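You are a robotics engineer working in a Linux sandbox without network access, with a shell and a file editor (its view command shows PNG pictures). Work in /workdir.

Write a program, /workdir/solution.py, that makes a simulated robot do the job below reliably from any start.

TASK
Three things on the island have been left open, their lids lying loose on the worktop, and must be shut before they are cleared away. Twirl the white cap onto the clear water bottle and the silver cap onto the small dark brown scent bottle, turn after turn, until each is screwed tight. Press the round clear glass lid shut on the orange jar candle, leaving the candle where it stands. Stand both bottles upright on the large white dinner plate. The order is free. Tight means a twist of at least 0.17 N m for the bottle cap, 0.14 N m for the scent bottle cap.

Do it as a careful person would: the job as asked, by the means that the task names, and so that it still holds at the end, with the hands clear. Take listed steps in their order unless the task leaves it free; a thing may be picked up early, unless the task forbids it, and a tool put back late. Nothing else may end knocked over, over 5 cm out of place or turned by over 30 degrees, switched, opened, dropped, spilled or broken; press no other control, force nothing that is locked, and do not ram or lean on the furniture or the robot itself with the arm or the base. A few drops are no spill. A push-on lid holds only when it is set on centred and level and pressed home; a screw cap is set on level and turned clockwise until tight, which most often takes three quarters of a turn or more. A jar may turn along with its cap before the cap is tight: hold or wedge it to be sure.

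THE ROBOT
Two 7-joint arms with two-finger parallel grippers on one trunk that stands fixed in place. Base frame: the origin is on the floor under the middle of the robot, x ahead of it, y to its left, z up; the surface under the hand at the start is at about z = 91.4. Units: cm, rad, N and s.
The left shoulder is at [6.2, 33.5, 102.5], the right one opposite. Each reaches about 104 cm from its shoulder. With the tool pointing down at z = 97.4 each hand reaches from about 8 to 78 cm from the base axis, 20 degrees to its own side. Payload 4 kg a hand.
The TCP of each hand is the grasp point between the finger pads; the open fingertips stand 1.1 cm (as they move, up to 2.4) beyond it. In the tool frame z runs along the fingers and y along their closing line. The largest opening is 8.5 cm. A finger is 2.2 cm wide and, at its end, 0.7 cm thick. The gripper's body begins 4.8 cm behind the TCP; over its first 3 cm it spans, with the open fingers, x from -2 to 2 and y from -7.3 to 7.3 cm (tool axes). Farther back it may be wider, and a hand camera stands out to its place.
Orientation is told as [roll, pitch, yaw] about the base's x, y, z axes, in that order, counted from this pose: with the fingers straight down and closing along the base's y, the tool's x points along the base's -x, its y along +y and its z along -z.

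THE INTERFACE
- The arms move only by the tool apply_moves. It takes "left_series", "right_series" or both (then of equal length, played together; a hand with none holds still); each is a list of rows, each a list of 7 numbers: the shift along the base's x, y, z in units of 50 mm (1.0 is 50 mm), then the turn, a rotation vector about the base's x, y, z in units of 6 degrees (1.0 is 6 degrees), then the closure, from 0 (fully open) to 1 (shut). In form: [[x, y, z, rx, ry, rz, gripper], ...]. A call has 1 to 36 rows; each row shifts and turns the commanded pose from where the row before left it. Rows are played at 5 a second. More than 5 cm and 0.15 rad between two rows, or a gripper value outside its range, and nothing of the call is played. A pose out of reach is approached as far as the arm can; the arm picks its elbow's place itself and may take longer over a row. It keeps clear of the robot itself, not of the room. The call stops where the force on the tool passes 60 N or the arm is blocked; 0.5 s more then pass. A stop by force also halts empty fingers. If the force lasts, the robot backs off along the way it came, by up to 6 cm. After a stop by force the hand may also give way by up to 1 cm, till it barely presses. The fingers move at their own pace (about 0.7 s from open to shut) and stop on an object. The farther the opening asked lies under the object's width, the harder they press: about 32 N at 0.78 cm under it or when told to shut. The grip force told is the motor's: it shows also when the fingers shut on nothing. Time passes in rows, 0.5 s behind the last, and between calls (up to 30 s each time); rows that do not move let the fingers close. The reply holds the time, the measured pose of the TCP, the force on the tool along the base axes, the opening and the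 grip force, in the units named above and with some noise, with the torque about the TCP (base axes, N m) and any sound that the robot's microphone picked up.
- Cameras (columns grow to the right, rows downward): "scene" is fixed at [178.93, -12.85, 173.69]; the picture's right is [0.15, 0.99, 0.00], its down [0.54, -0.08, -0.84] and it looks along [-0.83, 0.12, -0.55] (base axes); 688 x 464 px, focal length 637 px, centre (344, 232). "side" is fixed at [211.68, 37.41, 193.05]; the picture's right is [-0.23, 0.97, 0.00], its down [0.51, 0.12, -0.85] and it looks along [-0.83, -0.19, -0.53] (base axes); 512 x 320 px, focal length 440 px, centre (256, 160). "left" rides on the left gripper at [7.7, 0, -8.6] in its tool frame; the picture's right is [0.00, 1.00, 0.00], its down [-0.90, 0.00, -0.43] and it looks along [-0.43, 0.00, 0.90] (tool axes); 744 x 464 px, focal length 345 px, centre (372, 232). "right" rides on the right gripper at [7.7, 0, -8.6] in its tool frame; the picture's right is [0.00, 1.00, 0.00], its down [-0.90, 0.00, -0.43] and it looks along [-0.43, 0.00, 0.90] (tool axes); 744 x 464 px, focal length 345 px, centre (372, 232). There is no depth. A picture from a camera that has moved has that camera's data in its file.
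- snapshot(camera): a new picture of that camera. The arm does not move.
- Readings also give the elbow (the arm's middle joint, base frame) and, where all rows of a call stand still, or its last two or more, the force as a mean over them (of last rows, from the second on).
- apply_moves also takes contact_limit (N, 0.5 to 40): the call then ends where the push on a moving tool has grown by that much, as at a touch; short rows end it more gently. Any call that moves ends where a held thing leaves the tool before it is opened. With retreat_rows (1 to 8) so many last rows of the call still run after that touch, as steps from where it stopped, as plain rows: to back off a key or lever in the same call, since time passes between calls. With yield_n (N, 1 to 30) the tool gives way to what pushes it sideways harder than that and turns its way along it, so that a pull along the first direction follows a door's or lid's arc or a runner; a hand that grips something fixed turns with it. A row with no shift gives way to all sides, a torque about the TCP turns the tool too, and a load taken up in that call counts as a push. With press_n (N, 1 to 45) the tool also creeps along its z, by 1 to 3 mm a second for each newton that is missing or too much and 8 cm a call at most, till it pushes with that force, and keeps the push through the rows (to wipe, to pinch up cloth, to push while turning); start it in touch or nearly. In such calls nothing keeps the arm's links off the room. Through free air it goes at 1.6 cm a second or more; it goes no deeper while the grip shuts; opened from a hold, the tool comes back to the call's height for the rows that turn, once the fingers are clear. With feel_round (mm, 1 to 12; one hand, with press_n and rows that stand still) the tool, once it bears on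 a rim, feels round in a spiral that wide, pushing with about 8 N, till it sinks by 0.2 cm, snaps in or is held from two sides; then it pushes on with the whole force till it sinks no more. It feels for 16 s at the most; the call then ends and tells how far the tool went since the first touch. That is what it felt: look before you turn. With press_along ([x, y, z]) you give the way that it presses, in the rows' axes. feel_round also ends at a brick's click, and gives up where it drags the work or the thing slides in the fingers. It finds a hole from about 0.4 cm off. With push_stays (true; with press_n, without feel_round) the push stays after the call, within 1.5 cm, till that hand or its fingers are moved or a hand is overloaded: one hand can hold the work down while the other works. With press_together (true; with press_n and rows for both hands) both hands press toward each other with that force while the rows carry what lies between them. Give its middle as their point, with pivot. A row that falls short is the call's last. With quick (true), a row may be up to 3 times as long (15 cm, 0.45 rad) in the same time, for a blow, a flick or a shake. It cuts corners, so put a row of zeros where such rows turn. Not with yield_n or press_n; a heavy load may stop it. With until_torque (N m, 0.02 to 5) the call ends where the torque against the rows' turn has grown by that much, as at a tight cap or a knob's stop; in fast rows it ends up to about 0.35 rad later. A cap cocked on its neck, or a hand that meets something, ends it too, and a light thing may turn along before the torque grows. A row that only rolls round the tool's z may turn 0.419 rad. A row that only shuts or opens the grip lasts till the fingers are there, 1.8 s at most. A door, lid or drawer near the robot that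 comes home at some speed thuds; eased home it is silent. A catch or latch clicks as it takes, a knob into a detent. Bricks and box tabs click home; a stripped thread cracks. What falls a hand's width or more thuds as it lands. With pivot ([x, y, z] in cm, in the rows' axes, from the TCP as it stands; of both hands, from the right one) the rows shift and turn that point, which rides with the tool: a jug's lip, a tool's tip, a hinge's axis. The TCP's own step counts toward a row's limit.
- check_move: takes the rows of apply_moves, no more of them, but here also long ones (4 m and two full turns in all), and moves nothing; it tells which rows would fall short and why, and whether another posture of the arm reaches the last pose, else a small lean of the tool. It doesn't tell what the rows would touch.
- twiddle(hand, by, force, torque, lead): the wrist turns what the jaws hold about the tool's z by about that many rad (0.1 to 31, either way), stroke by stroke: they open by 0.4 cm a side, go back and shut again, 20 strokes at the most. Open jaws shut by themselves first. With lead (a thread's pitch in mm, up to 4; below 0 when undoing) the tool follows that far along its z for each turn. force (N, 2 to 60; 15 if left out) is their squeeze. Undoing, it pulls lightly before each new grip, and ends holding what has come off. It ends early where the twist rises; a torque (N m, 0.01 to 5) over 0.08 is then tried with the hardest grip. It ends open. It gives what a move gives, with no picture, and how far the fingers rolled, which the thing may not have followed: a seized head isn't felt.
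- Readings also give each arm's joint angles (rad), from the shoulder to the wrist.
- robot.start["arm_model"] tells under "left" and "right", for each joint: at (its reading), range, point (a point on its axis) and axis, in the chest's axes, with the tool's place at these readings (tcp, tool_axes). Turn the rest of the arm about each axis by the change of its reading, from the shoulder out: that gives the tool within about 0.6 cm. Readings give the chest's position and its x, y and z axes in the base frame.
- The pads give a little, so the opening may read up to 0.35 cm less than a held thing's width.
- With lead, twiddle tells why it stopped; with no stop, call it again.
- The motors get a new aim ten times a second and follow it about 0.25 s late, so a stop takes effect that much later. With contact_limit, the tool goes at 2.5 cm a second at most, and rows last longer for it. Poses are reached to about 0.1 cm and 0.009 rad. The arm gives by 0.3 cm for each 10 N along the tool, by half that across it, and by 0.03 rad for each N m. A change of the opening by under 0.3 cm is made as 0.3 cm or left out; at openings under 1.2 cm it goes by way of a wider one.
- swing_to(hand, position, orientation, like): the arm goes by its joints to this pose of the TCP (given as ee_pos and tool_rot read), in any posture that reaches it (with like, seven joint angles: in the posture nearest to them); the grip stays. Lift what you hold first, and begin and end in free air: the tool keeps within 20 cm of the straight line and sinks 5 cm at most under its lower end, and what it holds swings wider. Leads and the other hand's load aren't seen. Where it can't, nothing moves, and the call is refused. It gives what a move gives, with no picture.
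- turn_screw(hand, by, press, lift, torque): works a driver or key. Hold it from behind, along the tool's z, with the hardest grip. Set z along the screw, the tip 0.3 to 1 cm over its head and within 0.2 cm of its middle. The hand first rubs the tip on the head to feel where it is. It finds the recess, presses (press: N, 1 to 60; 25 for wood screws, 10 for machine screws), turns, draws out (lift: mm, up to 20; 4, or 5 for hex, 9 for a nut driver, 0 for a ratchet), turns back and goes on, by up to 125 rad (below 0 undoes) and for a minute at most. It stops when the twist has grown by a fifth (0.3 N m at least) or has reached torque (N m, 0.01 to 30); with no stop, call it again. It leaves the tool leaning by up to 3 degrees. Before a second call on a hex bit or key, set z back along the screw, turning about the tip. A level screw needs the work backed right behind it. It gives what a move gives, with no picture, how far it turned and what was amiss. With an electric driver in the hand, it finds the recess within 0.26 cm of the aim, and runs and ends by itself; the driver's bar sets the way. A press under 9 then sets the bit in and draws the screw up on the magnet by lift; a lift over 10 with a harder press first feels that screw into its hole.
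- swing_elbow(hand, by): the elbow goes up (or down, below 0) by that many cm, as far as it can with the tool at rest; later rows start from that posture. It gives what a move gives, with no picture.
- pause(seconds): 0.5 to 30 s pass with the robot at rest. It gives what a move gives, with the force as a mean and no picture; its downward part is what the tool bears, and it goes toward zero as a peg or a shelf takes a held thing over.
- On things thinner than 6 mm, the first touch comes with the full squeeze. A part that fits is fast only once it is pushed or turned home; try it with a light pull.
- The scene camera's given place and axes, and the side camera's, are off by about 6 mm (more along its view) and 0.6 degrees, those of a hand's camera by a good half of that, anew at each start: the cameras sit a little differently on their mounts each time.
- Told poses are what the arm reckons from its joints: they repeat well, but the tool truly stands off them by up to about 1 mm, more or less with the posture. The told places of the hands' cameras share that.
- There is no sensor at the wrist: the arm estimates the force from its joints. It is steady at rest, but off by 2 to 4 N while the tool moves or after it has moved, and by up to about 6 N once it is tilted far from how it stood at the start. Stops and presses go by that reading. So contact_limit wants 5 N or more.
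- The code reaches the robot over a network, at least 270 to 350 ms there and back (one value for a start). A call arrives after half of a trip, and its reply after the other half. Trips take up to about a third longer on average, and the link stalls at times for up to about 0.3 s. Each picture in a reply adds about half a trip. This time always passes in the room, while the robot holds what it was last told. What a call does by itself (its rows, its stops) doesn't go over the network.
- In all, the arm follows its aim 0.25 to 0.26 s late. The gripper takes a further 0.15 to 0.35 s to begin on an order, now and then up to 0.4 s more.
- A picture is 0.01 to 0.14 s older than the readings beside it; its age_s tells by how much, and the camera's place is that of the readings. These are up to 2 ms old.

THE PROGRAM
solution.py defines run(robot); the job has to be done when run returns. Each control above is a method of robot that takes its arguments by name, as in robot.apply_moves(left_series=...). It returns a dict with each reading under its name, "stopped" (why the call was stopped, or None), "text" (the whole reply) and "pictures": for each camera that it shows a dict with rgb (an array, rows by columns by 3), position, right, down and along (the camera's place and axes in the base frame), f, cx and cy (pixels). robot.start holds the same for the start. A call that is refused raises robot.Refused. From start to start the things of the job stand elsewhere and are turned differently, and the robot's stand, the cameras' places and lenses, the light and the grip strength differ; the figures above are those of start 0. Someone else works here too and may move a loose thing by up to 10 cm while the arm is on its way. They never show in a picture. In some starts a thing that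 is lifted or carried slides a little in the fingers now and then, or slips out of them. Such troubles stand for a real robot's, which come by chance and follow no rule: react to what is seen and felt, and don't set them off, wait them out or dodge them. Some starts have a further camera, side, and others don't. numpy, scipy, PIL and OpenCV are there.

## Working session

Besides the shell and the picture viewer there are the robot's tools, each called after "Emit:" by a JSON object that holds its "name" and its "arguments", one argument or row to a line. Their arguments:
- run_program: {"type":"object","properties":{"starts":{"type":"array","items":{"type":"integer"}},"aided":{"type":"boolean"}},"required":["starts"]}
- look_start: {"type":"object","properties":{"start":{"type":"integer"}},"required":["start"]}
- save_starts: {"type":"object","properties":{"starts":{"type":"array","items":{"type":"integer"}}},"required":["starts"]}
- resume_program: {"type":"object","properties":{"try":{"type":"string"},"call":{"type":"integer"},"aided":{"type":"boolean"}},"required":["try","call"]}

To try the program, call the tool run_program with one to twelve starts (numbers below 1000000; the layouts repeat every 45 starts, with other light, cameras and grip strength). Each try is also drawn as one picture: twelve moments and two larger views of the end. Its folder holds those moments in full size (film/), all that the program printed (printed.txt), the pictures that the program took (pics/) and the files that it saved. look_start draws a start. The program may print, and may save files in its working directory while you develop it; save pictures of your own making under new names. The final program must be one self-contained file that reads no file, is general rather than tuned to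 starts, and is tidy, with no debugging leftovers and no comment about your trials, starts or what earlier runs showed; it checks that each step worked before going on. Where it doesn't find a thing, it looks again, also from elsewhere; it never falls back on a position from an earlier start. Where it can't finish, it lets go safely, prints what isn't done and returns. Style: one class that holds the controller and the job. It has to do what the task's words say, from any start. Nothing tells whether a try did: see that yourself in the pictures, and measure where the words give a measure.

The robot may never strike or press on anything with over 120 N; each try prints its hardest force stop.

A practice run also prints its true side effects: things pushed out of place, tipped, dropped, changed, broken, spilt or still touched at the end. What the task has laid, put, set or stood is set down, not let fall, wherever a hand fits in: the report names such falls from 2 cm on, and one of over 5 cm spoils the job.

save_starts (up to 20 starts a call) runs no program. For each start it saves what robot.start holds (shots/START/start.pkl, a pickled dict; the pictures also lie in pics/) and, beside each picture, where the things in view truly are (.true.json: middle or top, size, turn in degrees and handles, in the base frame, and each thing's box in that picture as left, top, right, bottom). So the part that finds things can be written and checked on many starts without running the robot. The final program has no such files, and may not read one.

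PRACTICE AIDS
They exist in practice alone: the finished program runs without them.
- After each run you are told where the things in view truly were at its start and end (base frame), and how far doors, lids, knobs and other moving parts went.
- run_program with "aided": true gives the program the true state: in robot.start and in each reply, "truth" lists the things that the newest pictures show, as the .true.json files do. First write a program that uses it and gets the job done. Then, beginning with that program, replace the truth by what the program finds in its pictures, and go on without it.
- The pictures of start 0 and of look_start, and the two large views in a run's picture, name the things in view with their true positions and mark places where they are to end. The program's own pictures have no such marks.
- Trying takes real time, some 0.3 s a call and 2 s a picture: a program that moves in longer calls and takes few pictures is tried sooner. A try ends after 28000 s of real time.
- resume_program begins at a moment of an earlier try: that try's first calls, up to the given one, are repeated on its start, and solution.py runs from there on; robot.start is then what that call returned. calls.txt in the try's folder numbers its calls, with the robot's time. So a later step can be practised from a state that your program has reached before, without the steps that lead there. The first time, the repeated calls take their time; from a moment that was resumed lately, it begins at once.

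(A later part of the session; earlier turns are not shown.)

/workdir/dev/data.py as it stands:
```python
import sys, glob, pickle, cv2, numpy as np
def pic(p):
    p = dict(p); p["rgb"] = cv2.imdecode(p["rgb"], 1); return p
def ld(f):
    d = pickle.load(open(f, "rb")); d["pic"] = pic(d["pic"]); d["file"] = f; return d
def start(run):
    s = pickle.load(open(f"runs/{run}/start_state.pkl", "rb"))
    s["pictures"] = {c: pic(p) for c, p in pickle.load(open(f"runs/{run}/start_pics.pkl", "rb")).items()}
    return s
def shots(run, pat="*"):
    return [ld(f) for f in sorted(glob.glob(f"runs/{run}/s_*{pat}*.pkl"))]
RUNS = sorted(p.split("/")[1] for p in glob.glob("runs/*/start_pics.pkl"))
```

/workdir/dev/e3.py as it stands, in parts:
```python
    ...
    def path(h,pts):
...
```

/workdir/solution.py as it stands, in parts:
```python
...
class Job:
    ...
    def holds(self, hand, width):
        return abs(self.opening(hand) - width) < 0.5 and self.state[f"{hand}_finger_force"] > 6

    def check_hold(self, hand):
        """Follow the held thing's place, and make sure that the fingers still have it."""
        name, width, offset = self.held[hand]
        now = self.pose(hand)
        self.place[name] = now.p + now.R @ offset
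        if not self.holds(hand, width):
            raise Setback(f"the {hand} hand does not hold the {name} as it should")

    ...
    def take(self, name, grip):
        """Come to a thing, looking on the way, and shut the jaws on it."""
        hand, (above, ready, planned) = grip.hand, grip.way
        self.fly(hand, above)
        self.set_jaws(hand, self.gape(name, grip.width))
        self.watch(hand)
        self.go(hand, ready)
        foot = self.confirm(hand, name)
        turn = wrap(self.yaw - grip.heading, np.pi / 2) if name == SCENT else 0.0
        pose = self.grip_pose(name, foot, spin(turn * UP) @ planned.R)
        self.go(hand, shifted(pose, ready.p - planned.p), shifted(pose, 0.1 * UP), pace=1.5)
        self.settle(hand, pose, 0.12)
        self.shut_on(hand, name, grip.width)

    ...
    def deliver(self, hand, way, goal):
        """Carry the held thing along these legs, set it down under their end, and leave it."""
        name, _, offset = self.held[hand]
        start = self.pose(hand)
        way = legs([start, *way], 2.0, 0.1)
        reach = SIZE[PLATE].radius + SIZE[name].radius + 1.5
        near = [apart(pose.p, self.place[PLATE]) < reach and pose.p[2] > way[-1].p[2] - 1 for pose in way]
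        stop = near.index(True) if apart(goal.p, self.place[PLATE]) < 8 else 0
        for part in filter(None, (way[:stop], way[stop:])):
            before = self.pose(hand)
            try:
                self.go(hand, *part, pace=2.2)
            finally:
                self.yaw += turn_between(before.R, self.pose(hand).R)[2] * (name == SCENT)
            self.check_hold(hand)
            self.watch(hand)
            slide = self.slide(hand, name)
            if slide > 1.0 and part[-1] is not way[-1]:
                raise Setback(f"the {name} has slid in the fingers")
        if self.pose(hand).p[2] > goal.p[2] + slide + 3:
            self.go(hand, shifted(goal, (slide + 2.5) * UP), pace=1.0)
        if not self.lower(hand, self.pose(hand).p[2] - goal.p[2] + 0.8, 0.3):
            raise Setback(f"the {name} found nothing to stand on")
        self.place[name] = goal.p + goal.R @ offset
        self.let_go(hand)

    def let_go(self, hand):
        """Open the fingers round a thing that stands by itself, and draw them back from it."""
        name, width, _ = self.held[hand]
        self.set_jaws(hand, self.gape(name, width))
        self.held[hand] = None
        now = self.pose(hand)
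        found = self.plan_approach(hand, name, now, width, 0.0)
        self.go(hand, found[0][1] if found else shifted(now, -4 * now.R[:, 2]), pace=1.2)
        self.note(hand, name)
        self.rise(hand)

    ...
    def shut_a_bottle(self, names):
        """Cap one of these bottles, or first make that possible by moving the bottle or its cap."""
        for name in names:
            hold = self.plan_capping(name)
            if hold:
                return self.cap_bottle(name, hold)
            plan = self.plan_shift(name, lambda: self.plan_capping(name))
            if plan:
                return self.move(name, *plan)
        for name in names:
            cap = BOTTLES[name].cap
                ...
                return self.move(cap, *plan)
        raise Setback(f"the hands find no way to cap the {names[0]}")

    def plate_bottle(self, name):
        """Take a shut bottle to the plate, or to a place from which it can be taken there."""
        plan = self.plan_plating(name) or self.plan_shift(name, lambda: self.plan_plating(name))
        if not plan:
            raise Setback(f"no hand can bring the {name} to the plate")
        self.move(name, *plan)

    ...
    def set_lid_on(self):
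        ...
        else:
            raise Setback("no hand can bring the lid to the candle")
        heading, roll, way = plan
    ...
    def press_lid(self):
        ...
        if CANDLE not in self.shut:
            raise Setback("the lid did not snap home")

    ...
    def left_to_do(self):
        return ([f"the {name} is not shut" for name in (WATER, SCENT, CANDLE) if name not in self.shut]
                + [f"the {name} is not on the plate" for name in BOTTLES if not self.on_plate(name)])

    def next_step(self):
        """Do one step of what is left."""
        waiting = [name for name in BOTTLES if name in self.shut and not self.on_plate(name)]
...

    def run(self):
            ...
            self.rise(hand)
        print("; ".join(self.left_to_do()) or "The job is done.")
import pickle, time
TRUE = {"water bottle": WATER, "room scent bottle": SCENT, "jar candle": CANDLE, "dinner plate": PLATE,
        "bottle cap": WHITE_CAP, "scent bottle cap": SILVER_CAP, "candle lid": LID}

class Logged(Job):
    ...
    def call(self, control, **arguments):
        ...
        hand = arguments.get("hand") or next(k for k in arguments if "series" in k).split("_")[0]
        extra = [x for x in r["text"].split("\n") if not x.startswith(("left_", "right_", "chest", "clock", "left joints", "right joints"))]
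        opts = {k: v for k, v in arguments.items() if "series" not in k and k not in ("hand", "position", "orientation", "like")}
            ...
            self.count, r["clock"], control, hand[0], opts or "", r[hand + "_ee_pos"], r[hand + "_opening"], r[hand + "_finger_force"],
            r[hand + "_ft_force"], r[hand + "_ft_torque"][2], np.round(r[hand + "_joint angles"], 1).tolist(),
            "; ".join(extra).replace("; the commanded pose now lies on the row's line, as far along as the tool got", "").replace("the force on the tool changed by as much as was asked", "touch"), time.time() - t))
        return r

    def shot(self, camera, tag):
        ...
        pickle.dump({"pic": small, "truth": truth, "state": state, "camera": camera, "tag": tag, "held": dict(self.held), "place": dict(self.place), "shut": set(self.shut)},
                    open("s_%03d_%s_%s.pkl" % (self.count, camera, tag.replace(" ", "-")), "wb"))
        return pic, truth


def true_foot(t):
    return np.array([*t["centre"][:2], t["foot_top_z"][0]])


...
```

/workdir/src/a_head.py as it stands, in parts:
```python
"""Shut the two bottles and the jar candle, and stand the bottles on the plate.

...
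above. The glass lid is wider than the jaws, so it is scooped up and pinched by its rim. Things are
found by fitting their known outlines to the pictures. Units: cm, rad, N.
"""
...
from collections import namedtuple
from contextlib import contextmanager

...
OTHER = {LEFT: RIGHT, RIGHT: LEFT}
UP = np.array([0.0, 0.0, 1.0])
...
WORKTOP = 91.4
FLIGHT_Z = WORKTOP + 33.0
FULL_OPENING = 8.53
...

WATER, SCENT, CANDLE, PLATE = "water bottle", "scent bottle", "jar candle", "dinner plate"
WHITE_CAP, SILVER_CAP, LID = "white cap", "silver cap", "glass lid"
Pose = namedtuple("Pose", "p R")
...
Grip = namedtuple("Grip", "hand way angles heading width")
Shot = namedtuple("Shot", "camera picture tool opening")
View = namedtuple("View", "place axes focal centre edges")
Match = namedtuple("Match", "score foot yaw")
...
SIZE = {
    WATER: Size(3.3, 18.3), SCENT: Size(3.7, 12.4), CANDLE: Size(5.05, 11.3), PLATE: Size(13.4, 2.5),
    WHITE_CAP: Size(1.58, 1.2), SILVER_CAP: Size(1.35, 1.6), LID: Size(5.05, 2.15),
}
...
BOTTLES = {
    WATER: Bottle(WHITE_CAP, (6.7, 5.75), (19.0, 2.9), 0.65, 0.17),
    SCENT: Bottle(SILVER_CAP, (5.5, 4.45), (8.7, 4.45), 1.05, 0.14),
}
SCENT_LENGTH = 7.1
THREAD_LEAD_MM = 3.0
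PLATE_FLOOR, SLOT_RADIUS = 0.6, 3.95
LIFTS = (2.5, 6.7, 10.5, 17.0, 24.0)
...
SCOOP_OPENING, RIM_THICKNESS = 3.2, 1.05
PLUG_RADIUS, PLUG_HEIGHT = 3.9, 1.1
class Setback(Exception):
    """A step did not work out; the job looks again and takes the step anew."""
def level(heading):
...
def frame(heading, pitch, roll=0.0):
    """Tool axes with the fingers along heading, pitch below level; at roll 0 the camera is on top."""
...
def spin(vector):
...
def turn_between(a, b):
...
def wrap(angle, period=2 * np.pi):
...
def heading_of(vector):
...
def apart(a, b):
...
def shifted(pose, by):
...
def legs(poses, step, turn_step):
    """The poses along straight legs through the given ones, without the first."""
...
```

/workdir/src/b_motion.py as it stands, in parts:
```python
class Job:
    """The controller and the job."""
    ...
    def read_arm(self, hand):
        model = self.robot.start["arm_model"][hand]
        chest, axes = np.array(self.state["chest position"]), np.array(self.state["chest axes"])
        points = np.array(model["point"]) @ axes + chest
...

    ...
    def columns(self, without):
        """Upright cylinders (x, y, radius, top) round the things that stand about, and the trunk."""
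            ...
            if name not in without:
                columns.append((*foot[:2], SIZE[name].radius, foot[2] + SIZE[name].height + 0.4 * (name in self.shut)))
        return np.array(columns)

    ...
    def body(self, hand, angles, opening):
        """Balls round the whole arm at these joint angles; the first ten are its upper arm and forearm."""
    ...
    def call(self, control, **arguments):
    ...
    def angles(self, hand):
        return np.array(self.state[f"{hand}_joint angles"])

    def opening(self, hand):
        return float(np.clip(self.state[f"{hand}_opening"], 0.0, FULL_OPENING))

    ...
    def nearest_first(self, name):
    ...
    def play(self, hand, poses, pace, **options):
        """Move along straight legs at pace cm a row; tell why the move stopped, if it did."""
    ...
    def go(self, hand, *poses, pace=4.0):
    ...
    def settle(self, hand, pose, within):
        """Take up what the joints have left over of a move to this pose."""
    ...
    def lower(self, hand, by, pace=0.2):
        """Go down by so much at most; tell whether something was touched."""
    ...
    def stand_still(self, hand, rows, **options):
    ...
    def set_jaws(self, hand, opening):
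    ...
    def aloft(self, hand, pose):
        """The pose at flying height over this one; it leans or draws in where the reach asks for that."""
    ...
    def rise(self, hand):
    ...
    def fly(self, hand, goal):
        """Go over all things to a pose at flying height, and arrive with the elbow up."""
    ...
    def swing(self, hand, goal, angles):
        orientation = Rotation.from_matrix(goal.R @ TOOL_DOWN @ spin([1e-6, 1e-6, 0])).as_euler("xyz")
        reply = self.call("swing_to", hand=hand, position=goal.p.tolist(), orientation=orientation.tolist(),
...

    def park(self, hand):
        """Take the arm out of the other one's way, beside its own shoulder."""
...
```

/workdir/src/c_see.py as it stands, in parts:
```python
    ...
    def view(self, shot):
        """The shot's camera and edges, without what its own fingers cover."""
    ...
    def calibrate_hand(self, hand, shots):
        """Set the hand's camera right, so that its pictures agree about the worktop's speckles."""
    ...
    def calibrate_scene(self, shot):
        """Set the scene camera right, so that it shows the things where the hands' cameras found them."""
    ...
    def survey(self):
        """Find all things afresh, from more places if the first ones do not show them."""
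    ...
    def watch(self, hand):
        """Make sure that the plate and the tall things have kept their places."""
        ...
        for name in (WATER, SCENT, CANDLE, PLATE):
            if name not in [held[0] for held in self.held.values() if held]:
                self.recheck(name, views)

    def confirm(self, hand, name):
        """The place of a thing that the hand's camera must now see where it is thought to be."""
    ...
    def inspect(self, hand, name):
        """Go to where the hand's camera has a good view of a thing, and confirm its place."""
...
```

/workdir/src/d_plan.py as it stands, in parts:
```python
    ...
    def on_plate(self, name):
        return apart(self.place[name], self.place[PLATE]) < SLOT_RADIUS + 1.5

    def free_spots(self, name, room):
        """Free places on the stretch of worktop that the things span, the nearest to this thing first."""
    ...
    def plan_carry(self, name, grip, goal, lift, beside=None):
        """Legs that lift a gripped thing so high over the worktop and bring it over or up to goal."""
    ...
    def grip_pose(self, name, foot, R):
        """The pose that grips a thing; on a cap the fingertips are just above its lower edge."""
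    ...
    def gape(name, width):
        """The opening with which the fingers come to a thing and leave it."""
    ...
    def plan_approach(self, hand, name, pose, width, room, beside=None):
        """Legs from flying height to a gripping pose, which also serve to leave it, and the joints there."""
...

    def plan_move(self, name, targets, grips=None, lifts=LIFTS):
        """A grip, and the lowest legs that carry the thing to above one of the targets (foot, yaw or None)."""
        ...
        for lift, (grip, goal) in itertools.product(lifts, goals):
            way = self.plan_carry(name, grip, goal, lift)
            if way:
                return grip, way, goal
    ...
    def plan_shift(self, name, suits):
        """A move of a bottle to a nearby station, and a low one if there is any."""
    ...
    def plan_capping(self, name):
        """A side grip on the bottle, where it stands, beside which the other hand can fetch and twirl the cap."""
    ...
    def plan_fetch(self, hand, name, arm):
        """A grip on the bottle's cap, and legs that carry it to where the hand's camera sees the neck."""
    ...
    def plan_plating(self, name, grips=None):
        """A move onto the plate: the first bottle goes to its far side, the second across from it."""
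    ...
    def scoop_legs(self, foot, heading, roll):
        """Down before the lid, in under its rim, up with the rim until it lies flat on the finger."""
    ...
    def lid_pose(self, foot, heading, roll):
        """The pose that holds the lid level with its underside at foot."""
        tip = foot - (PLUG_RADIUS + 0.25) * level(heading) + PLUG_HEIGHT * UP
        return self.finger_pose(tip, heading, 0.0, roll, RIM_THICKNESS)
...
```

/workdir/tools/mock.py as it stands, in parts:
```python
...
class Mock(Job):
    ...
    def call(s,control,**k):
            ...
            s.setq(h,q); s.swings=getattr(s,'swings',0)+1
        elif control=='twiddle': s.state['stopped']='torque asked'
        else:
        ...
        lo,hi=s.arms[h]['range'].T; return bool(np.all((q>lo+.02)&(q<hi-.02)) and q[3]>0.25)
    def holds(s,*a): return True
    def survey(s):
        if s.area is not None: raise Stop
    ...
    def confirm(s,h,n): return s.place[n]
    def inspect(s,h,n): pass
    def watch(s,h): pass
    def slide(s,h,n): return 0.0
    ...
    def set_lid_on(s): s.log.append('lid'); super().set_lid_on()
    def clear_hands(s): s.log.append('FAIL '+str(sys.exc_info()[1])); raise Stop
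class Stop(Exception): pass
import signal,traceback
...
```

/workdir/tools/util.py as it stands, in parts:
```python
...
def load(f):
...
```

```bash
cd /workdir; cat > src/e_job.py <<'EOF'

    # ---------------------------------------------------------------- taking and setting down

    def is_empty(self, hand):
        """Whether the fingers have got to the opening asked of them, with nothing in their way."""
        return self.opening(hand) < (1 - self.closure[hand]) * FULL_OPENING + 0.3

    def check_hold(self, hand):
        """Follow the held thing's place, and make sure that the fingers still have it."""
        name, width, offset = self.held[hand]
        now = self.pose(hand)
        self.place[name] = now.p + now.R @ offset
        if self.is_empty(hand) or abs(self.opening(hand) - width) > 0.25 + 0.07 * width:
            raise Setback(f"the {hand} hand does not hold the {name} as it should")

    def shut_on(self, hand, name, width):
        """Shut the jaws on a thing; that draws it onto their middle plane."""
        self.set_jaws(hand, width - 1.0)
        now = self.pose(hand)
        self.held[hand] = Load(name, width, (self.place[name] - now.p) @ now.R * [1, 0, 1])
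        self.check_hold(hand)

    def take(self, name, grip):
        """Come to a thing, looking on the way, and shut the jaws on it."""
        hand, (above, ready, planned) = grip.hand, grip.way
        self.fly(hand, above)
        self.set_jaws(hand, self.gape(name, grip.width))
        self.watch(hand)
        self.go(hand, ready)
        foot = self.confirm(hand, name)
        turn = wrap(self.yaw - grip.heading, np.pi / 2) if name == SCENT else 0.0
        pose = self.grip_pose(name, foot, spin(turn * UP) @ planned.R)
        self.go(hand, shifted(pose, ready.p - planned.p), shifted(pose, 0.1 * UP), pace=1.5)
        self.settle(hand, pose, 0.12)
        self.shut_on(hand, name, grip.width)

    def present_grip(self, hand):
        now = self.pose(hand)
        return Grip(hand, [now], self.angles(hand), heading_of(np.cross(UP, now.R[:, 1])), self.held[hand].width)

    def carry(self, hand, way, pace=2.2):
        before = self.pose(hand)
        try:
            self.go(hand, *way, pace=pace)
        finally:
            if self.held[hand].name == SCENT:
                self.yaw += turn_between(before.R, self.pose(hand).R)[2]
        self.check_hold(hand)

    def touch_down(self, hand, height):
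        """Lower the held thing until it stands, with the hand at about this height unless the thing has slid."""
        for _ in range(4):
            before = self.pose(hand).p[2]
            if not self.lower(hand, before - height + 1.5, 0.35):
                raise Setback(f"the {self.held[hand].name} found nothing to stand on")
            if self.pose(hand).p[2] < height + 0.4 or self.pose(hand).p[2] > before - 0.4:
                break

    def deliver(self, hand, way, goal):
        """Carry the held thing along these legs, set it down under their end, and leave it."""
        name, _, offset = self.held[hand]
        way = legs([self.pose(hand), *way], 2.0, 0.1)
        reach = SIZE[PLATE].radius + SIZE[name].radius + 1.5
        near = [apart(pose.p, self.place[PLATE]) < reach and pose.p[2] > way[-1].p[2] - 1 for pose in way]
        stop = near.index(True) if apart(goal.p, self.place[PLATE]) < 8 else 0
        for part in filter(None, (way[:stop], way[stop:])):
            self.carry(hand, part)
            self.watch(hand)
        self.touch_down(hand, goal.p[2])
        self.place[name] = goal.p + goal.R @ offset
        self.let_go(hand)
        self.confirm(hand, name)
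        self.rise(hand)

    def let_go(self, hand):
        """Open the fingers round a thing that stands by itself, and draw them back from it."""
        name, width, _ = self.held[hand]
        self.set_jaws(hand, self.gape(name, max(width, self.opening(hand))))
        self.held[hand] = None
        now = self.pose(hand)
        found = self.plan_approach(hand, name, now, width, 0.0)
        self.go(hand, found[0][1] if found else shifted(now, -4 * now.R[:, 2]), pace=1.2)

    def move(self, name, grip, way, goal):
        self.park(OTHER[grip.hand])
        self.take(name, grip)
        self.deliver(grip.hand, way, goal)

    # ---------------------------------------------------------------- the bottles

    def set_cap_on(self, hand, name):
        """Bring the held cap down over the neck of the held bottle; tell whether it has gone on."""
        seat, now = BOTTLES[name].seat, self.pose(hand)
        self.check_hold(OTHER[hand])
        foot = self.refine(name, [self.look(hand)], Match(0.0, self.place[name], self.yaw)).foot
        on = Pose(np.array([*foot[:2], WORKTOP + SIZE[name].height]) - now.R @ self.held[hand].offset, now.R)
        self.carry(hand, [shifted(on, 1.5 * UP), shifted(on, 0.5 * UP)], 1.0)
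        self.settle(hand, shifted(on, 0.5 * UP), 0.08)
        self.lower(hand, 0.5 + seat + 0.5)
        if on.p[2] - self.pose(hand).p[2] < seat - 0.3:
            self.stand_still(hand, 3, press_n=8, feel_round=4)
        return abs(on.p[2] - self.pose(hand).p[2] - seat) < 0.3

    def twirl(self, hand, name):
        """Turn the cap until it is tight; one that binds early or never is taken off again."""
        bottle, rolled = BOTTLES[name], 0.0
        for _ in range(2):
            reply = self.call("twiddle", hand=hand, by=12.0, torque=bottle.tight + TWIST_MARGIN, lead=THREAD_LEAD_MM)
            rolled += abs(reply["fingers rolled"])
            tight = "torque asked" in (reply["stopped"] or "")
            if tight:
                break
        if tight and rolled > LEAST_TWIRL:
            self.closure[hand] = 1 - self.opening(hand) / FULL_OPENING
            return True
        self.call("twiddle", hand=hand, by=-8.0, lead=-THREAD_LEAD_MM)
        self.set_jaws(hand, self.held[hand].width - 1.0)
        return False

    def cap_bottle(self, name, hold):
        """Hold the bottle where it stands, cap it with the other hand, and take it on to the plate if possible."""
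        holder, capper, cap = hold.hand, OTHER[hold.hand], BOTTLES[name].cap
        self.park(capper)
        self.take(name, hold)
        plan = self.plan_fetch(capper, name, self.body(holder, self.angles(holder), hold.width))
        if not plan:
            raise Setback(f"the {capper} hand cannot bring the {cap}")
        grip, way = plan
        self.take(cap, grip)
        self.carry(capper, way)
        for _ in range(4):
            if self.set_cap_on(capper, name) and self.twirl(capper, name):
                break
            self.carry(capper, [shifted(self.pose(capper), 2.5 * UP), way[-1]], 1.0)
        else:
            raise Setback(f"the {cap} does not screw on")
        self.held[capper] = None
        self.shut.add(name)
        del self.place[cap]
        self.go(capper, shifted(self.pose(capper), 4 * UP), pace=1.5)
        self.park(capper)
        self.check_hold(holder)
        plan = self.plan_plating(name, [self.present_grip(holder)])
        if plan:
            self.deliver(holder, *plan[1:])
        else:
            self.let_go(holder)
            self.rise(holder)

    def shut_a_bottle(self, names):
        """Cap one of these bottles, or first make that possible by moving the bottle or its cap."""
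        for name in names:
            hold = self.plan_capping(name)
            if hold:
                return self.cap_bottle(name, hold)
            plan = self.plan_shift(name, lambda: self.plan_capping(name))
            if plan:
                return self.move(name, *plan)
        for name in names:
            cap = BOTTLES[name].cap
            plan = self.plan_move(cap, [(foot, None) for foot in self.free_spots(cap, 10.0)[1:7]])
            if plan:
                return self.move(cap, *plan)
        raise Setback(f"the hands find no way to cap the {names[0]}")

    def plate_bottle(self, name):
        """Take a shut bottle to the plate, or to a place from which it can be taken there."""
        plan = self.plan_plating(name) or self.plan_shift(name, lambda: self.plan_plating(name))
        if not plan:
            raise Setback(f"no hand can bring the {name} to the plate")
        self.move(name, *plan)

    # ---------------------------------------------------------------- the candle

    def first_able(self, name, planner, task):
        """The hand nearest to a thing for which the planner finds a plan, and that plan."""
        for hand in self.nearest_first(name):
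            plan = planner(hand)
            if plan:
                self.park(OTHER[hand])
                return hand, plan
        raise Setback(f"no hand can {task}")

    def scoop_lid(self, hand, heading, roll):
        """Slide one finger under the lid's rim and pinch the rim; tell the legs that did it."""
        ready = self.scoop_legs(self.inspect(hand, LID), heading, roll)[0]
        self.fly(hand, self.aloft(hand, ready))
        self.set_jaws(hand, SCOOP_OPENING)
        self.watch(hand)
        self.go(hand, ready)
        _, before, under, tipped = scoop = self.scoop_legs(self.confirm(hand, LID), heading, roll)
        self.go(hand, shifted(before, 0.2 * UP), pace=1.0)
        self.settle(hand, before, 0.1)
        self.go(hand, under, tipped, pace=0.4)
        self.set_jaws(hand, 0.0)
        level_grip = self.lid_pose(np.zeros(3), heading, roll)
        self.held[hand] = Load(LID, RIM_THICKNESS, -level_grip.p @ level_grip.R)
        return scoop

    def lay_lid_back(self, hand, way, scoop):
        """Undo the carrying and the scooping."""
        if not self.is_empty(hand):
            passed = 1 + int(np.argmin([np.linalg.norm(pose.p - self.pose(hand).p) for pose in way]))
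            self.play(hand, way[:passed][::-1], 1.2)
            self.set_jaws(hand, SCOOP_OPENING)
            self.play(hand, scoop[-2::-1], 0.4)
        self.held[hand] = None

    def set_lid_on(self):
        """Lay the lid loosely in the jar's mouth."""
        hand, (heading, roll, way) = self.first_able(LID, self.plan_lid, "bring the lid to the candle")
        self.inspect(hand, CANDLE)
        scoop = self.scoop_lid(hand, heading, roll)
        try:
            self.check_hold(hand)
            self.carry(hand, way[:1], 0.7)
            self.carry(hand, way[1:])
            self.watch(hand)
            mouth = self.confirm(hand, CANDLE) + SIZE[CANDLE].height * UP
            R = way[-1].R
            self.settle(hand, Pose(mouth + 0.7 * UP - R @ self.held[hand].offset, R), 0.08)
        except Setback:
            self.lay_lid_back(hand, legs([scoop[-1], scoop[-1], *way], 2.0, 0.1), scoop)
            raise
        self.lower(hand, 1.8)
        self.held[hand], self.snapped = None, False
        self.place[LID] = mouth - PLUG_HEIGHT * UP
        self.closure[hand] = 1 - 1.7 / FULL_OPENING
        eased = shifted(self.pose(hand), 0.3 * UP)
        self.go(hand, eased)
        self.go(hand, shifted(eased, -3.0 * R[:, 2]), pace=0.3)
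        self.go(hand, shifted(eased, 6 * UP - 3.0 * R[:, 2]))

    def press_lid(self):
        """Press on the lid's middle until it snaps home; a lid that lies askew is first slid to the jar's middle."""
        hand, (above, ready, touch) = self.first_able(CANDLE, self.plan_press, "reach the lid on the candle")
        planned = self.place[LID]
        self.fly(hand, above)
        self.set_jaws(hand, FULL_OPENING)
        self.watch(hand)
        self.go(hand, ready)
        touch = shifted(touch, self.confirm(hand, LID) - planned)
        self.set_jaws(hand, 0.0)
        self.go(hand, shifted(touch, 2.0 * UP), pace=1.5)
        self.touch_down(hand, touch.p[2])
        askew = (self.place[CANDLE] - self.place[LID]) * [1, 1, 0]
        if not self.snapped and np.linalg.norm(askew) > 0.6:
            self.play(hand, [shifted(self.pose(hand), askew)], 0.15, press_n=5, press_along=[0, 0, -1])
        for force in (14, 20, 26):
            self.stand_still(hand, 6, press_n=force, press_along=[0, 0, -1])
            if self.snapped:
                self.shut.add(CANDLE)
                del self.place[LID]
                break
        self.go(hand, ready, pace=1.5)
        if CANDLE not in self.shut:
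            raise Setback("the lid did not snap home")

    # ---------------------------------------------------------------- the job

    def put_down(self, hand):
        """Stand the held thing on the nearest free place, or else on what is under it."""
        name, _, offset = self.held[hand]
        now, other = self.pose(hand), OTHER[hand]
        self.place[name] = now.p + now.R @ offset
        height = self.place[name][2] - WORKTOP
        if height > 0.4 and not self.is_empty(hand):
            spots = [(foot, None) for foot in self.free_spots(name, 2.0)[:12]]
            beside = self.body(other, self.angles(other), self.opening(other))
            plan = self.plan_move(name, spots, [self.present_grip(hand)], beside=beside)
            if plan:
                self.carry_on_regardless(hand, plan[1])
            self.touch_down(hand, now.p[2] - height)
        self.let_go(hand)

    def clear_hands(self):
        """Set down what the hands hold, and raise them; the upper hand goes first."""
        for hand in sorted(OTHER, key=lambda hand: -self.pose(hand).p[2]):
            if self.held[hand]:
                self.put_down(hand)
            elif self.pose(hand).p[2] < FLIGHT_Z - 8:
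                self.play(hand, [shifted(self.pose(hand), -3 * self.pose(hand).R[:, 2])], 1.5)
            self.rise(hand)

    def left_to_do(self):
        return ([f"the {name} is not shut" for name in (WATER, SCENT, CANDLE) if name not in self.shut]
                + [f"the {name} is not on the plate" for name in BOTTLES if not self.on_plate(name)])

    def next_step(self):
        """Do one step of what is left."""
        waiting = [name for name in BOTTLES if name in self.shut and not self.on_plate(name)]
        opened = [name for name in BOTTLES if name not in self.shut]
        if waiting:
            self.plate_bottle(waiting[0])
        elif opened:
            self.shut_a_bottle(opened)
        elif self.place[LID][2] < WORKTOP + 5:
            self.set_lid_on()
        else:
            self.press_lid()

    def run(self):
        """Look, work, and look again, until a look shows the job done or the setbacks are too many."""
        for _ in range(8):
            try:
                self.clear_hands()
                self.survey()
                if not self.left_to_do():
                    return print("The job is done.")
                for _ in range(12):
                    if self.left_to_do():
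                        self.next_step()
            except Setback as setback:
                print(f"Setback: {setback}.")
        for _ in range(2):
            with suppress(Setback):
                self.clear_hands()
        return print("Not done: " + ("; ".join(self.left_to_do()) or "the last look, to check the work") + ".")
EOF
python - <<'EOF'
p='/workdir/src/e_job.py'; e=open(p).read()
e=e.replace("self.carry_on_regardless(hand, plan[1])","self.play(hand, plan[1], 2.2)")
open(p,'w').write(e)
p='/workdir/src/a_head.py'; h=open(p).read()
h=h.replace("from contextlib import contextmanager","from contextlib import contextmanager, suppress")
h=h.replace('''Shot = namedtuple(''','''# offset: from the TCP to the middle of the thing's underside, in the tool's frame.
Load = namedtuple("Load", "name width offset")
Shot = namedtuple(''')
h=h.replace("THREAD_LEAD_MM = 3.0\n","THREAD_LEAD_MM, TWIST_MARGIN, LEAST_TWIRL = 3.0, 0.15, 2.5\n")
open(p,'w').write(h)
p='/workdir/src/d_plan.py'; d=open(p).read()
d=d.replace("def plan_move(self, name, targets, grips=None, lifts=LIFTS):","def plan_move(self, name, targets, grips=None, lifts=LIFTS, beside=None):")
d=d.replace("way = self.plan_carry(name, grip, goal, lift)\n","way = self.plan_carry(name, grip, goal, lift, beside)\n")
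d=d.replace("        return apart(self.place[name], self.place[PLATE]) < SLOT_RADIUS + 1.5","        return name in self.place and apart(self.place[name], self.place[PLATE]) < SLOT_RADIUS + 1.5")
d=d.replace("(PLUG_RADIUS + 0.25) * level(heading)","(PLUG_RADIUS + 0.33) * level(heading)")
open(p,'w').write(d)
p='/workdir/src/b_motion.py'; d=open(p).read()
d=d.replace("                columns.append((*foot[:2], SIZE[name].radius, foot[2] + SIZE[name].height + 0.4 * (name in self.shut)))",
"                top = foot[2] + SIZE[name].height + (name in self.shut) * (1.2 if name == CANDLE else 0.4)\n                columns.append((*foot[:2], SIZE[name].radius, top))")
open(p,'w').write(d)
p='/workdir/src/c_see.py'; d=open(p).read()
d=d.replace("[held[0] for held in self.held.values() if held]","[load.name for load in self.held.values() if load]")
open(p,'w').write(d)
p='/workdir/tools/mock.py'; m=open(p).read()
m=m.replace("elif control=='twiddle': s.state['stopped']='torque asked'","elif control=='twiddle': s.state['stopped']='torque asked'; s.state['fingers rolled']=4.5")
m=m.replace("    def holds(s,*a): return True\n","""    def check_hold(s,h):
        n,w,o=s.held[h]; now=s.pose(h); s.place[n]=now.p+now.R@o
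    def look(s,c): return None
    def refine(s,n,v,m): return m
    def touch_down(s,h,z):
        s.play(h,[shifted(s.pose(h),(z-s.pose(h).p[2])*UP)],1.0)
""")
m=m.replace("    def inspect(s,h,n): pass\n","    def inspect(s,h,n): return s.place[n]\n")
m=m.replace("    def clear_hands(s): s.log.append('FAIL '+str(sys.exc_info()[1])); raise Stop\n","""    def clear_hands(s): pass
    def next_step(s):
        try: super().next_step()
        except Setback as e: s.log.append('FAIL '+str(e)); raise Stop
""")
open(p,'w').write(m)
EOF
sed -i 's/^F=.*/F=a_head.py,a_sight.py,b_motion.py,c_see.py,d_plan.py,e_job.py/' tools/mockall.sh
time OMP_NUM_THREADS=1 tools/mockall.sh
```

```text
0 4.1s sw13 l:wa(12,w6) dip119 >(50,-10)h2 l:wa(0,w6) c >(98,23)h11 r:sc(-29,w7) >(50,14)h7 r:sc(19,w7) c r:sc(19,w7) >(49,14)h2 l:sc(-35,w4) >(91,25)h7 lid
1 1.2s sw12 l:wa(0,w6) dip118 c >(70,16)h7 l:sc(69,w4,top) >(29,3)h2 r:sc(69,w4) c >(63,18)h11 lid
2 2.0s sw10 l:wa(-12,w6) dip119 c >(78,1)h7 l:sc(-56,w4,top) >(48,20)h2 r:sc(22,w7) c >(72,6)h7 lid
3 6.4s sw10 l:wa(0,w6) dip117 >(44,-14)h2 l:wa(0,w6) c >(75,28)h7 r:sc(-20,w4) >(56,6)h2 r:sc(-0,w4) c >(67,28)h7 lid dip114
4 0.6s sw10 l:wa(-72,w6) dip118 c >(82,11)h7 r:sc(19,w4) c >(75,13)h7 lid
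5 0.7s sw11 l:wa(24,w6) c >(72,31)h10 l:sc(80,w4,top) >(40,6)h2 r:sc(38,w7) c >(64,31)h7 lid
6 2.3s sw10 l:wa(0,w6) dip117 c >(100,22)h7 r:sc(9,w4) >(55,7)h2 r:sc(-0,w4) c l:sc(67,w4) >(92,23)h7 lid dip114
7 3.2s sw9 l:wa(-12,w6) c >(76,20)h7 l:sc(73,w4,top) >(50,24)h2 r:sc(27,w7) c >(68,22)h7 lid
8 7.0s sw10 l:sc(-16,w4,top) >(39,-13)h2 r:sc(59,w4) c l:sc(-35,w4) >(89,23)h17 l:wa(0,w6) >(55,-30)h2 l:wa(0,w6) c >(81,24)h11 lid
9 5.8s sw11 r:wa(0,w3,top) >(37,-11)h7 l:wa(-24,w6) c >(85,24)h17 r:sc(8,w4,top) >(49,1)h2 r:sc(35,w4) c >(78,25)h7 lid dip118
10 2.0s sw10 l:wa(24,w6) >(47,-12)h2 l:wa(0,w6) c >(100,18)h7 l:sc(7,w4,top) >(43,20)h2 r:sc(16,w7) c >(92,20)h7 lid
11 3.5s sw9 l:sc(-28,w7) >(54,-4)h2 l:sc(-76,w4) c >(91,0)h7 r:wa(0,w3,top) >(45,-3)h2 l:wa(-24,w6) c >(84,3)h7 lid
12 2.3s sw10 l:wa(0,w6) dip119 >(38,6)h17 l:wa(-48,w6) c >(73,30)h7 r:sc(75,w7) c >(65,30)h7 lid
13 2.8s sw12 l:wa(60,w6) dip118 >(55,-20)h2 l:wa(12,w6) dip113 c >(103,11)h11 r:sc(-26,w4,top) >(51,-8)h2 l:sc(-19,w7) c >(95,13)h7 lid
14 0.6s sw11 l:wa(24,w6) c >(88,7)h7 r:sc(-70,w4,top) >(44,-2)h2 r:sc(55,w7) c >(81,10)h7 lid
15 16.2s sw7 l:wa(0,w6) dip117 c >(80,21)h7 l:sc(-4,w7) >(55,-4)h2 l:sc(-78,w4) c >(73,23)h7 lid
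16 0.7s sw9 l:wa(-36,w6) c >(59,26)h7 l:sc(-58,w7) c >(51,27)h7 lid
17 1.4s sw11 l:wa(-60,w6) c >(78,20)h7 r:sc(79,w4,top) >(34,-4)h2 r:sc(55,w7) c >(71,22)h7 lid
18 0.5s sw10 l:wa(0,w6) dip117 c >(89,21)h11 r:sc(13,w4) c >(81,22)h7 lid
19 2.5s sw13 l:wa(0,w6) dip117 >(45,-2)h2 l:wa(-36,w6) c >(102,21)h7 l:sc(-4,w4) >(45,-10)h2 r:sc(67,w4) c l:sc(-35,w4) >(94,22)h7 lid
20 2.0s sw11 l:wa(0,w3,top) >(41,0)h2 l:wa(-36,w6) c >(86,26)h7 l:sc(-80,w4,top) >(53,0)h2 r:sc(20,w7) c >(78,27)h7 lid
21 7.6s sw10 l:wa(0,w6) dip117 >(50,-9)h2 l:wa(0,w6) c >(97,24)h7 r:sc(16,w7) >(54,3)h2 r:sc(-14,w7) c >(89,25)h7 lid
22 1.8s sw10 l:wa(-72,w6) c >(69,17)h7 r:sc(62,w4) >(46,2)h7 r:sc(35,w4) dip106 c >(61,18)h7 lid
23 1.4s sw9 l:wa(0,w6) dip117 c >(96,15)h7 l:sc(52,w4) >(48,2)h2 r:sc(-21,w7) c >(88,13)h7 lid
24 3.9s sw10 l:wa(-72,w6) c >(95,21)h17 l:sc(-23,w4) >(58,11)h2 r:sc(-8,w7) c >(87,22)h7 lid
25 2.4s sw10 l:wa(-48,w6) c >(72,8)h7 r:sc(84,w4,top) >(45,2)h2 l:sc(-64,w4) c >(65,11)h7 lid
26 4.3s sw11 l:wa(-36,w6) c >(95,12)h10 r:sc(41,w4) >(59,9)h2 r:sc(55,w7) c >(87,14)h7 lid
27 13.2s sw10 l:wa(0,w6) dip117 >(54,-18)h2 l:wa(0,w6) c >(78,15)h7 r:sc(-49,w4) >(50,-2)h2 r:sc(35,w4) c >(71,18)h7 lid
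28 0.7s sw11 r:wa(0,w3,top) >(54,-18)h2 l:wa(-48,w6) c >(84,12)h7 r:sc(63,w7) c >(77,15)h7 lid
29 2.6s sw9 l:wa(-12,w6) dip119 >(51,-9)h2 l:wa(0,w6) c >(93,20)h7 l:sc(54,w4,top) >(59,19)h2 r:sc(30,w7) c >(86,21)h7 lid
30 1.9s sw11 l:wa(-24,w6) c >(96,19)h7 r:sc(53,w4) >(59,15)h2 r:sc(35,w4) dip110 c >(88,20)h7 lid
31 1.0s sw10 l:wa(0,w6) dip119 >(38,-23)h2 l:wa(0,w6) c >(76,27)h11 r:sc(34,w7) c >(68,28)h7 lid
32 1.2s sw14 r:wa(0,w3,top) >(41,-18)h2 l:wa(0,w6) c >(103,15)h7 r:sc(73,w4) c l:sc(-28,w4) >(95,17)h7 lid
33 2.3s sw8 l:wa(0,w6) dip117 c >(75,13)h7 l:sc(-38,w4) >(40,-20)h2 l:sc(-0,w4) c >(68,15)h7 lid
34 1.1s sw11 l:wa(-36,w6) c >(53,31)h7 l:sc(-36,w4) >(34,-8)h2 r:sc(48,w4) c >(45,32)h7 lid
35 0.7s sw9 l:wa(0,w6) dip117 c >(96,19)h7 r:sc(34,w7) c >(88,21)h7 lid
36 0.5s sw10 l:wa(-24,w6) c >(92,17)h10 r:sc(35,w4) c >(84,18)h7 lid
37 1.2s sw10 l:wa(0,w6) dip117 c >(98,11)h11 r:sc(-47,w4) >(56,10)h2 r:sc(-0,w4) c >(90,13)h7 lid
38 1.4s sw13 l:wa(24,w6) >(46,-19)h2 l:wa(0,w6) c >(95,31)h7 r:sc(100,w4,top) >(41,6)h2 r:sc(55,w7) c l:sc(-39,w7) >(87,31)h7 lid
39 2.0s sw12 r:wa(0,w3,top) >(48,-21)h2 l:wa(-36,w6) c >(63,28)h7 l:sc(-79,w4,top) >(37,-6)h2 r:sc(52,w4) c >(55,29)h7 lid
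40 5.4s sw14 l:wa(36,w6) >(55,-18)h2 l:wa(12,w6) c >(69,21)h7 r:sc(32,w4) >(55,-6)h2 l:sc(-55,w7) c >(62,23)h7 lid
41 1.6s sw11 l:wa(-48,w6) c >(75,19)h7 r:sc(-62,w4,top) >(30,-3)h2 r:sc(55,w7) c >(67,21)h7 lid
42 1.5s sw10 l:wa(-24,w6) c >(74,33)h7 r:sc(6,w4) >(37,20)h2 r:sc(35,w4) c >(67,31)h7 lid
43 2.4s sw10 l:wa(0,w6) dip117 >(46,-12)h2 l:wa(0,w6) c >(76,7)h7 l:sc(-13,w4,top) >(54,20)h2 r:sc(27,w7) c >(70,12)h7 lid dip119
44 1.8s sw10 l:wa(0,w3,top) >(42,-4)h2 l:wa(-36,w6) c >(86,24)h7 r:sc(43,w4) c >(78,25)h7 lid
real	1m16.086s
user	2m11.526s
sys	0m0.243s
```

```bash
cd /workdir; cat > tools/build.sh <<'EOF'
#!/bin/bash
# build.sh [dev] -> solution.py
cd /workdir
{ cat src/a_head.py; echo; cat src/a_sight.py src/b_motion.py src/c_see.py src/d_plan.py src/e_job.py
  if [ "$1" = dev ]; then echo; echo; cat src/aid.py; else printf '\n\ndef run(robot):\n    Job(robot).run()\n'; fi; } > ${2:-solution.py}
python -c "import ast,sys; ast.parse(open('${2:-solution.py}').read())" && wc -l ${2:-solution.py}
EOF
chmod +x tools/build.sh; cp src/aid.py old/aid_v2.py
cat > src/aid.py <<'EOF'
import pickle, time, traceback
TRUE = {"water bottle": WATER, "room scent bottle": SCENT, "jar candle": CANDLE, "dinner plate": PLATE,
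        "bottle cap": WHITE_CAP, "scent bottle cap": SILVER_CAP, "candle lid": LID}


class Logged(Job):
    count = 0
    truth = {}

    def call(self, control, **arguments):
        t = time.time()
        try:
            r = super().call(control, **arguments)
        except Setback as e:
            print("   REFUSED", control, e); raise
        hand = arguments.get("hand") or next(k for k in arguments if "series" in k).split("_")[0]
        extra = [x for x in r["text"].split("\n") if not x.startswith(("left_", "right_", "chest", "clock", "left joints", "right joints"))]
        opts = {k: v for k, v in arguments.items() if "series" not in k and k not in ("hand", "position", "orientation", "like")}
        self.count += 1
        who = [f.name for f in traceback.extract_stack()[:-1] if f.name not in ("call", "play", "go", "run", "next_step", "<module>", "stand_still")][-2:]
        print("  #%d t=%.0f %s %s %s p=%s w=%.2f gf=%.0f F=%s q=%s %s (%.0fs)" % (
            self.count, r["clock"], "/".join(who), hand[0], opts or "", r[hand + "_ee_pos"], r[hand + "_opening"], r[hand + "_finger_force"],
            r[hand + "_ft_force"], np.round(r[hand + "_joint angles"], 1).tolist(),
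            "; ".join(extra).replace("; the commanded pose now lies on the row's line, as far along as the tool got", "").replace("the force on the tool changed by as much as was asked", "touch"), time.time() - t))
        return r

    def shot(self, camera, picture=None):
        if picture is not None:
            return super().shot(camera, picture)
        r = self.robot.snapshot(camera=camera)
        self.count += 1
        pic = r["pictures"][camera]
        tag = [f.name for f in traceback.extract_stack()[:-1] if f.name not in ("look", "<listcomp>")][-1]
        truth = {TRUE[t["name"]]: t for t in r.get("truth") or [] if t["name"] in TRUE}
        self.truth = {**self.truth, **truth}
        state = {k: v for k, v in self.state.items() if k not in ("pictures", "truth", "arm_model", "text")}
        small = dict(pic, rgb=cv2.imencode(".png", pic["rgb"])[1])
        pickle.dump({"pic": small, "truth": truth, "state": state, "camera": camera, "tag": tag, "held": {h: l and tuple(l) for h, l in self.held.items()},
                     "place": dict(self.place), "yaw": self.yaw, "shut": set(self.shut), "mount": dict(self.mount)},
                    open("s_%03d_%s_%s.pkl" % (self.count, camera, tag), "wb"))
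        for name, t in truth.items():
            if t["tilt"] > 6 and name != LID:
                print("   TILTED", name, t["centre"], t["tilt"])
            for hand, load in self.held.items():
                if load and load.name == name and name != LID and abs(self.pose(hand).p[2] + (self.pose(hand).R @ load.offset)[2] - t["foot_top_z"][0]) > 0.6:
                    print("   SLID", name, round(self.pose(hand).p[2] + (self.pose(hand).R @ load.offset)[2] - t["foot_top_z"][0], 2))
        return super().shot(camera, pic)

    def error(self, name, match):
        t = self.truth.get(name)
        text = "%s %s s=%.2f" % (name, match.foot.round(1).tolist(), match.score)
        if t:
            text += " err=%s" % (match.foot - [*t["centre"][:2], t["foot_top_z"][0]]).round(2).tolist()
            if name == SCENT:
                text += " yaw err %.0f" % np.degrees(wrap(match.yaw - np.radians(t["yaw"]), np.pi))
        return text

    def find_all(self, views):
        t = time.process_time()
        found, missing = super().find_all(views)
        print("   mounts", {k: (v * [1, 1, 1, 57, 57, 57]).round(2).tolist() for k, v in self.mount.items()})
        for name, match in found.items():
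            print("   found", self.error(name, match))
        print("   missing", missing, "%.0fs" % (time.process_time() - t))
        return found, missing

    def refine(self, name, views, match):
        match = super().refine(name, views, match)
        stack = [f.name for f in traceback.extract_stack()]
        if stack[-2] == "set_cap_on" or (stack[-2] == "recheck" and "confirm" in stack):
            print("   saw", self.error(name, match))
        return match


def run(robot):
    pickle.dump({c: dict(p, rgb=cv2.imencode(".png", p["rgb"])[1]) for c, p in robot.start["pictures"].items()}, open("start_pics.pkl", "wb"))
    pickle.dump({k: v for k, v in robot.start.items() if k != "pictures"}, open("start_state.pkl", "wb"))
    Logged(robot).run()
EOF
tools/build.sh "" /tmp/sol.py
cat > dev/replay.py <<'EOF'
# replays saved shots through the solution's vision
import sys, time; sys.path.insert(0, "dev"); sys.path.insert(0, "/tmp")
from data import *
from sol import *
class Rb:
    class Refused(Exception): pass
    def __init__(s, st): s.start = st
def foot(t): return np.array([*t["centre"][:2], t["foot_top_z"][0]])
def shot_of(j, d):
    j.state = dict(j.robot.start, **d["state"]); return j.shot(d["camera"], d["pic"])
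def setup(run, full=False):
    j = Job(Rb(start(run))); D = shots(run)
    sv = [d for d in D if d["tag"] == "survey" and d["camera"] in OTHER][:4]
    S = [j.shot(h, j.robot.start["pictures"][h]) for h in OTHER] + [shot_of(j, d) for d in sv]
    for h in OTHER: j.calibrate_hand(h, S)
    T = {}
    for d in sv: T.update(d["truth"])
    if full:
        t = time.time(); found, missing = j.find_all([j.view(s) for s in S])
        print(run, "missing", missing, "%.0fs" % (time.time() - t))
        for n, m in found.items(): print("   ", n, "%.2f" % m.score, (m.foot - foot(T[n])).round(2))
        j.place, j.yaw = {n: m.foot for n, m in found.items()}, found[SCENT].yaw
    else:
        j.place, j.yaw = {n: foot(t) for n, t in T.items()}, np.radians(T[SCENT]["yaw"])
    j.calibrate_scene(j.shot("scene", j.robot.start["pictures"]["scene"]))
    return j, D, T
if __name__ == "__main__":
    for run in sys.argv[1:]:
        j, D, T = setup(run, True)
        print("  scene mount", (j.mount["scene"] * [1, 1, 1, 57, 57, 57]).round(2))
        v = j.view(j.shot("scene", j.robot.start["pictures"]["scene"]))
        for n in (WATER, SCENT, CANDLE, PLATE, LID):
            m = j.refine(n, [v], Match(0, foot(T[n]), j.yaw)); print("     scene", n, "%.2f" % m.score, (m.foot - foot(T[n])).round(2))
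EOF
export OMP_NUM_THREADS=1; (python dev/replay.py 012_start1 012_start6 012_start9 > /tmp/a.txt 2>&1 & python dev/replay.py 012_start20 012_start22 012_start41 > /tmp/b.txt 2>&1; wait); cat /tmp/a.txt /tmp/b.txt
```

```text
1259 /tmp/sol.py
012_start1 missing [] 16s
    dinner plate 1.05 [0. 0. 0.]
    jar candle 1.13 [0.05 0.05 0.  ]
    scent bottle 1.03 [-0.15  0.    0.  ]
    water bottle 1.17 [ 0.  -0.1  0. ]
    glass lid 1.05 [0.  0.1 0. ]
    white cap 1.09 [0.   0.05 0.  ]
    silver cap 1.01 [-0.05  0.2   0.  ]
  scene mount [-0.19 -0.22 -0.94 -0.55 -0.11  0.3 ]
     scene water bottle 0.92 [ 0.05 -0.05  0.  ]
     scene scent bottle 0.76 [0.15 0.   0.  ]
     scene jar candle 0.92 [-0.4  -0.15  0.  ]
     scene dinner plate 0.91 [-0.1   0.05  0.  ]
     scene glass lid 0.88 [0.05 0.   0.  ]
012_start6 missing [] 17s
    dinner plate 1.12 [-0.   -0.05  0.  ]
    jar candle 1.15 [ 0.05 -0.05  0.  ]
    scent bottle 1.13 [0.1 0.  0. ]
    water bottle 1.28 [0.05 0.   0.  ]
    glass lid 0.97 [0.05 0.   0.  ]
    white cap 1.08 [0.   0.05 0.  ]
    silver cap 1.06 [0.1 0.  0. ]
  scene mount [ 0.37 -0.65 -2.76 -0.27 -0.53 -0.4 ]
     scene water bottle 1.35 [-0.15  0.1   0.  ]
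     scene scent bottle 1.19 [0.05 0.2  0.  ]
     scene jar candle 1.13 [ 0.   -0.05  0.  ]
     scene dinner plate 1.28 [0.3 0.2 0. ]
     scene glass lid 0.97 [ 0.15 -0.15  0.  ]
012_start9 missing [] 17s
    dinner plate 1.23 [0.  0.1 0. ]
    jar candle 1.16 [-0.05  0.05  0.  ]
    scent bottle 1.05 [-0.05  0.15  0.  ]
    water bottle 0.92 [ 0.  -0.1  0. ]
    glass lid 1.07 [-0.1  0.1  0. ]
    white cap 1.08 [-0.05  0.15  0.  ]
    silver cap 1.21 [-0.1  0.1  0. ]
  scene mount [-0.07 -0.06  0.69 -0.03 -0.56 -0.41]
     scene water bottle 1.23 [-0.05 -0.1   0.  ]
     scene scent bottle 1.14 [-0.05 -0.    0.  ]
     scene jar candle 0.96 [-0.15  0.2   0.  ]
     scene dinner plate 1.17 [0.  0.1 0. ]
     scene glass lid 1.07 [0.1 0.  0. ]
012_start20 missing [] 17s
    dinner plate 1.16 [-0.1  -0.25  0.  ]
    jar candle 1.07 [ 0.15 -0.25  0.  ]
    scent bottle 1.12 [ 0.05 -0.15  0.  ]
    water bottle 0.96 [-0.1 -0.3  0. ]
    glass lid 1.16 [-0.1  -0.25  0.  ]
    white cap 1.26 [ 0.  -0.2  0. ]
    silver cap 1.02 [ 0.  -0.2  0. ]
  scene mount [ 0.14  0.23  0.13  0.26 -0.    0.2 ]
     scene water bottle 1.00 [-0.15 -0.2   0.  ]
     scene scent bottle 1.00 [ 0.   -0.35  0.  ]
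     scene jar candle 0.82 [-0.25 -0.35  0.  ]
     scene dinner plate 1.05 [ 0.1  -0.25  0.  ]
     scene glass lid 0.89 [ 0.  -0.2  0. ]
012_start22 missing [] 17s
    dinner plate 1.09 [ 0.05 -0.05  0.  ]
    jar candle 1.00 [0.1  0.05 0.  ]
    scent bottle 1.14 [0.05 0.   0.  ]
    water bottle 1.05 [0.1 0.1 0. ]
    glass lid 1.09 [0.05 0.   0.  ]
    white cap 1.10 [0.05 0.1  0.  ]
    silver cap 0.78 [ 0.   -0.05  0.  ]
  scene mount [-0.18  0.24  0.75  0.85 -0.11 -0.01]
     scene water bottle 1.26 [ 0.45 -0.    0.  ]
     scene scent bottle 0.89 [0.2 0.  0. ]
     scene jar candle 0.88 [-0.05  0.15  0.  ]
     scene dinner plate 0.87 [ 0.  -0.1  0. ]
     scene glass lid 0.74 [0.25 0.6  0.  ]
012_start41 missing [] 17s
    dinner plate 1.18 [ 0.05 -0.1   0.  ]
    jar candle 1.19 [0.1 0.  0. ]
    scent bottle 1.10 [ 0.05 -0.    0.  ]
    water bottle 1.19 [-0.1  0.   0. ]
    glass lid 1.04 [ 0.  -0.1  0. ]
    white cap 0.84 [-0.1  0.   0. ]
    silver cap 1.13 [ 0.15 -0.1   0.  ]
  scene mount [ 0.14 -0.05 -0.55  0.05 -0.27 -0.7 ]
     scene water bottle 1.00 [0.   0.15 0.  ]
     scene scent bottle 0.60 [ 0.35 -0.15  0.  ]
     scene jar candle 0.96 [-0.1  -0.05  0.  ]
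     scene dinner plate 1.10 [ 0.1 -0.1  0. ]
     scene glass lid 0.90 [0.1 0.  0. ]
```

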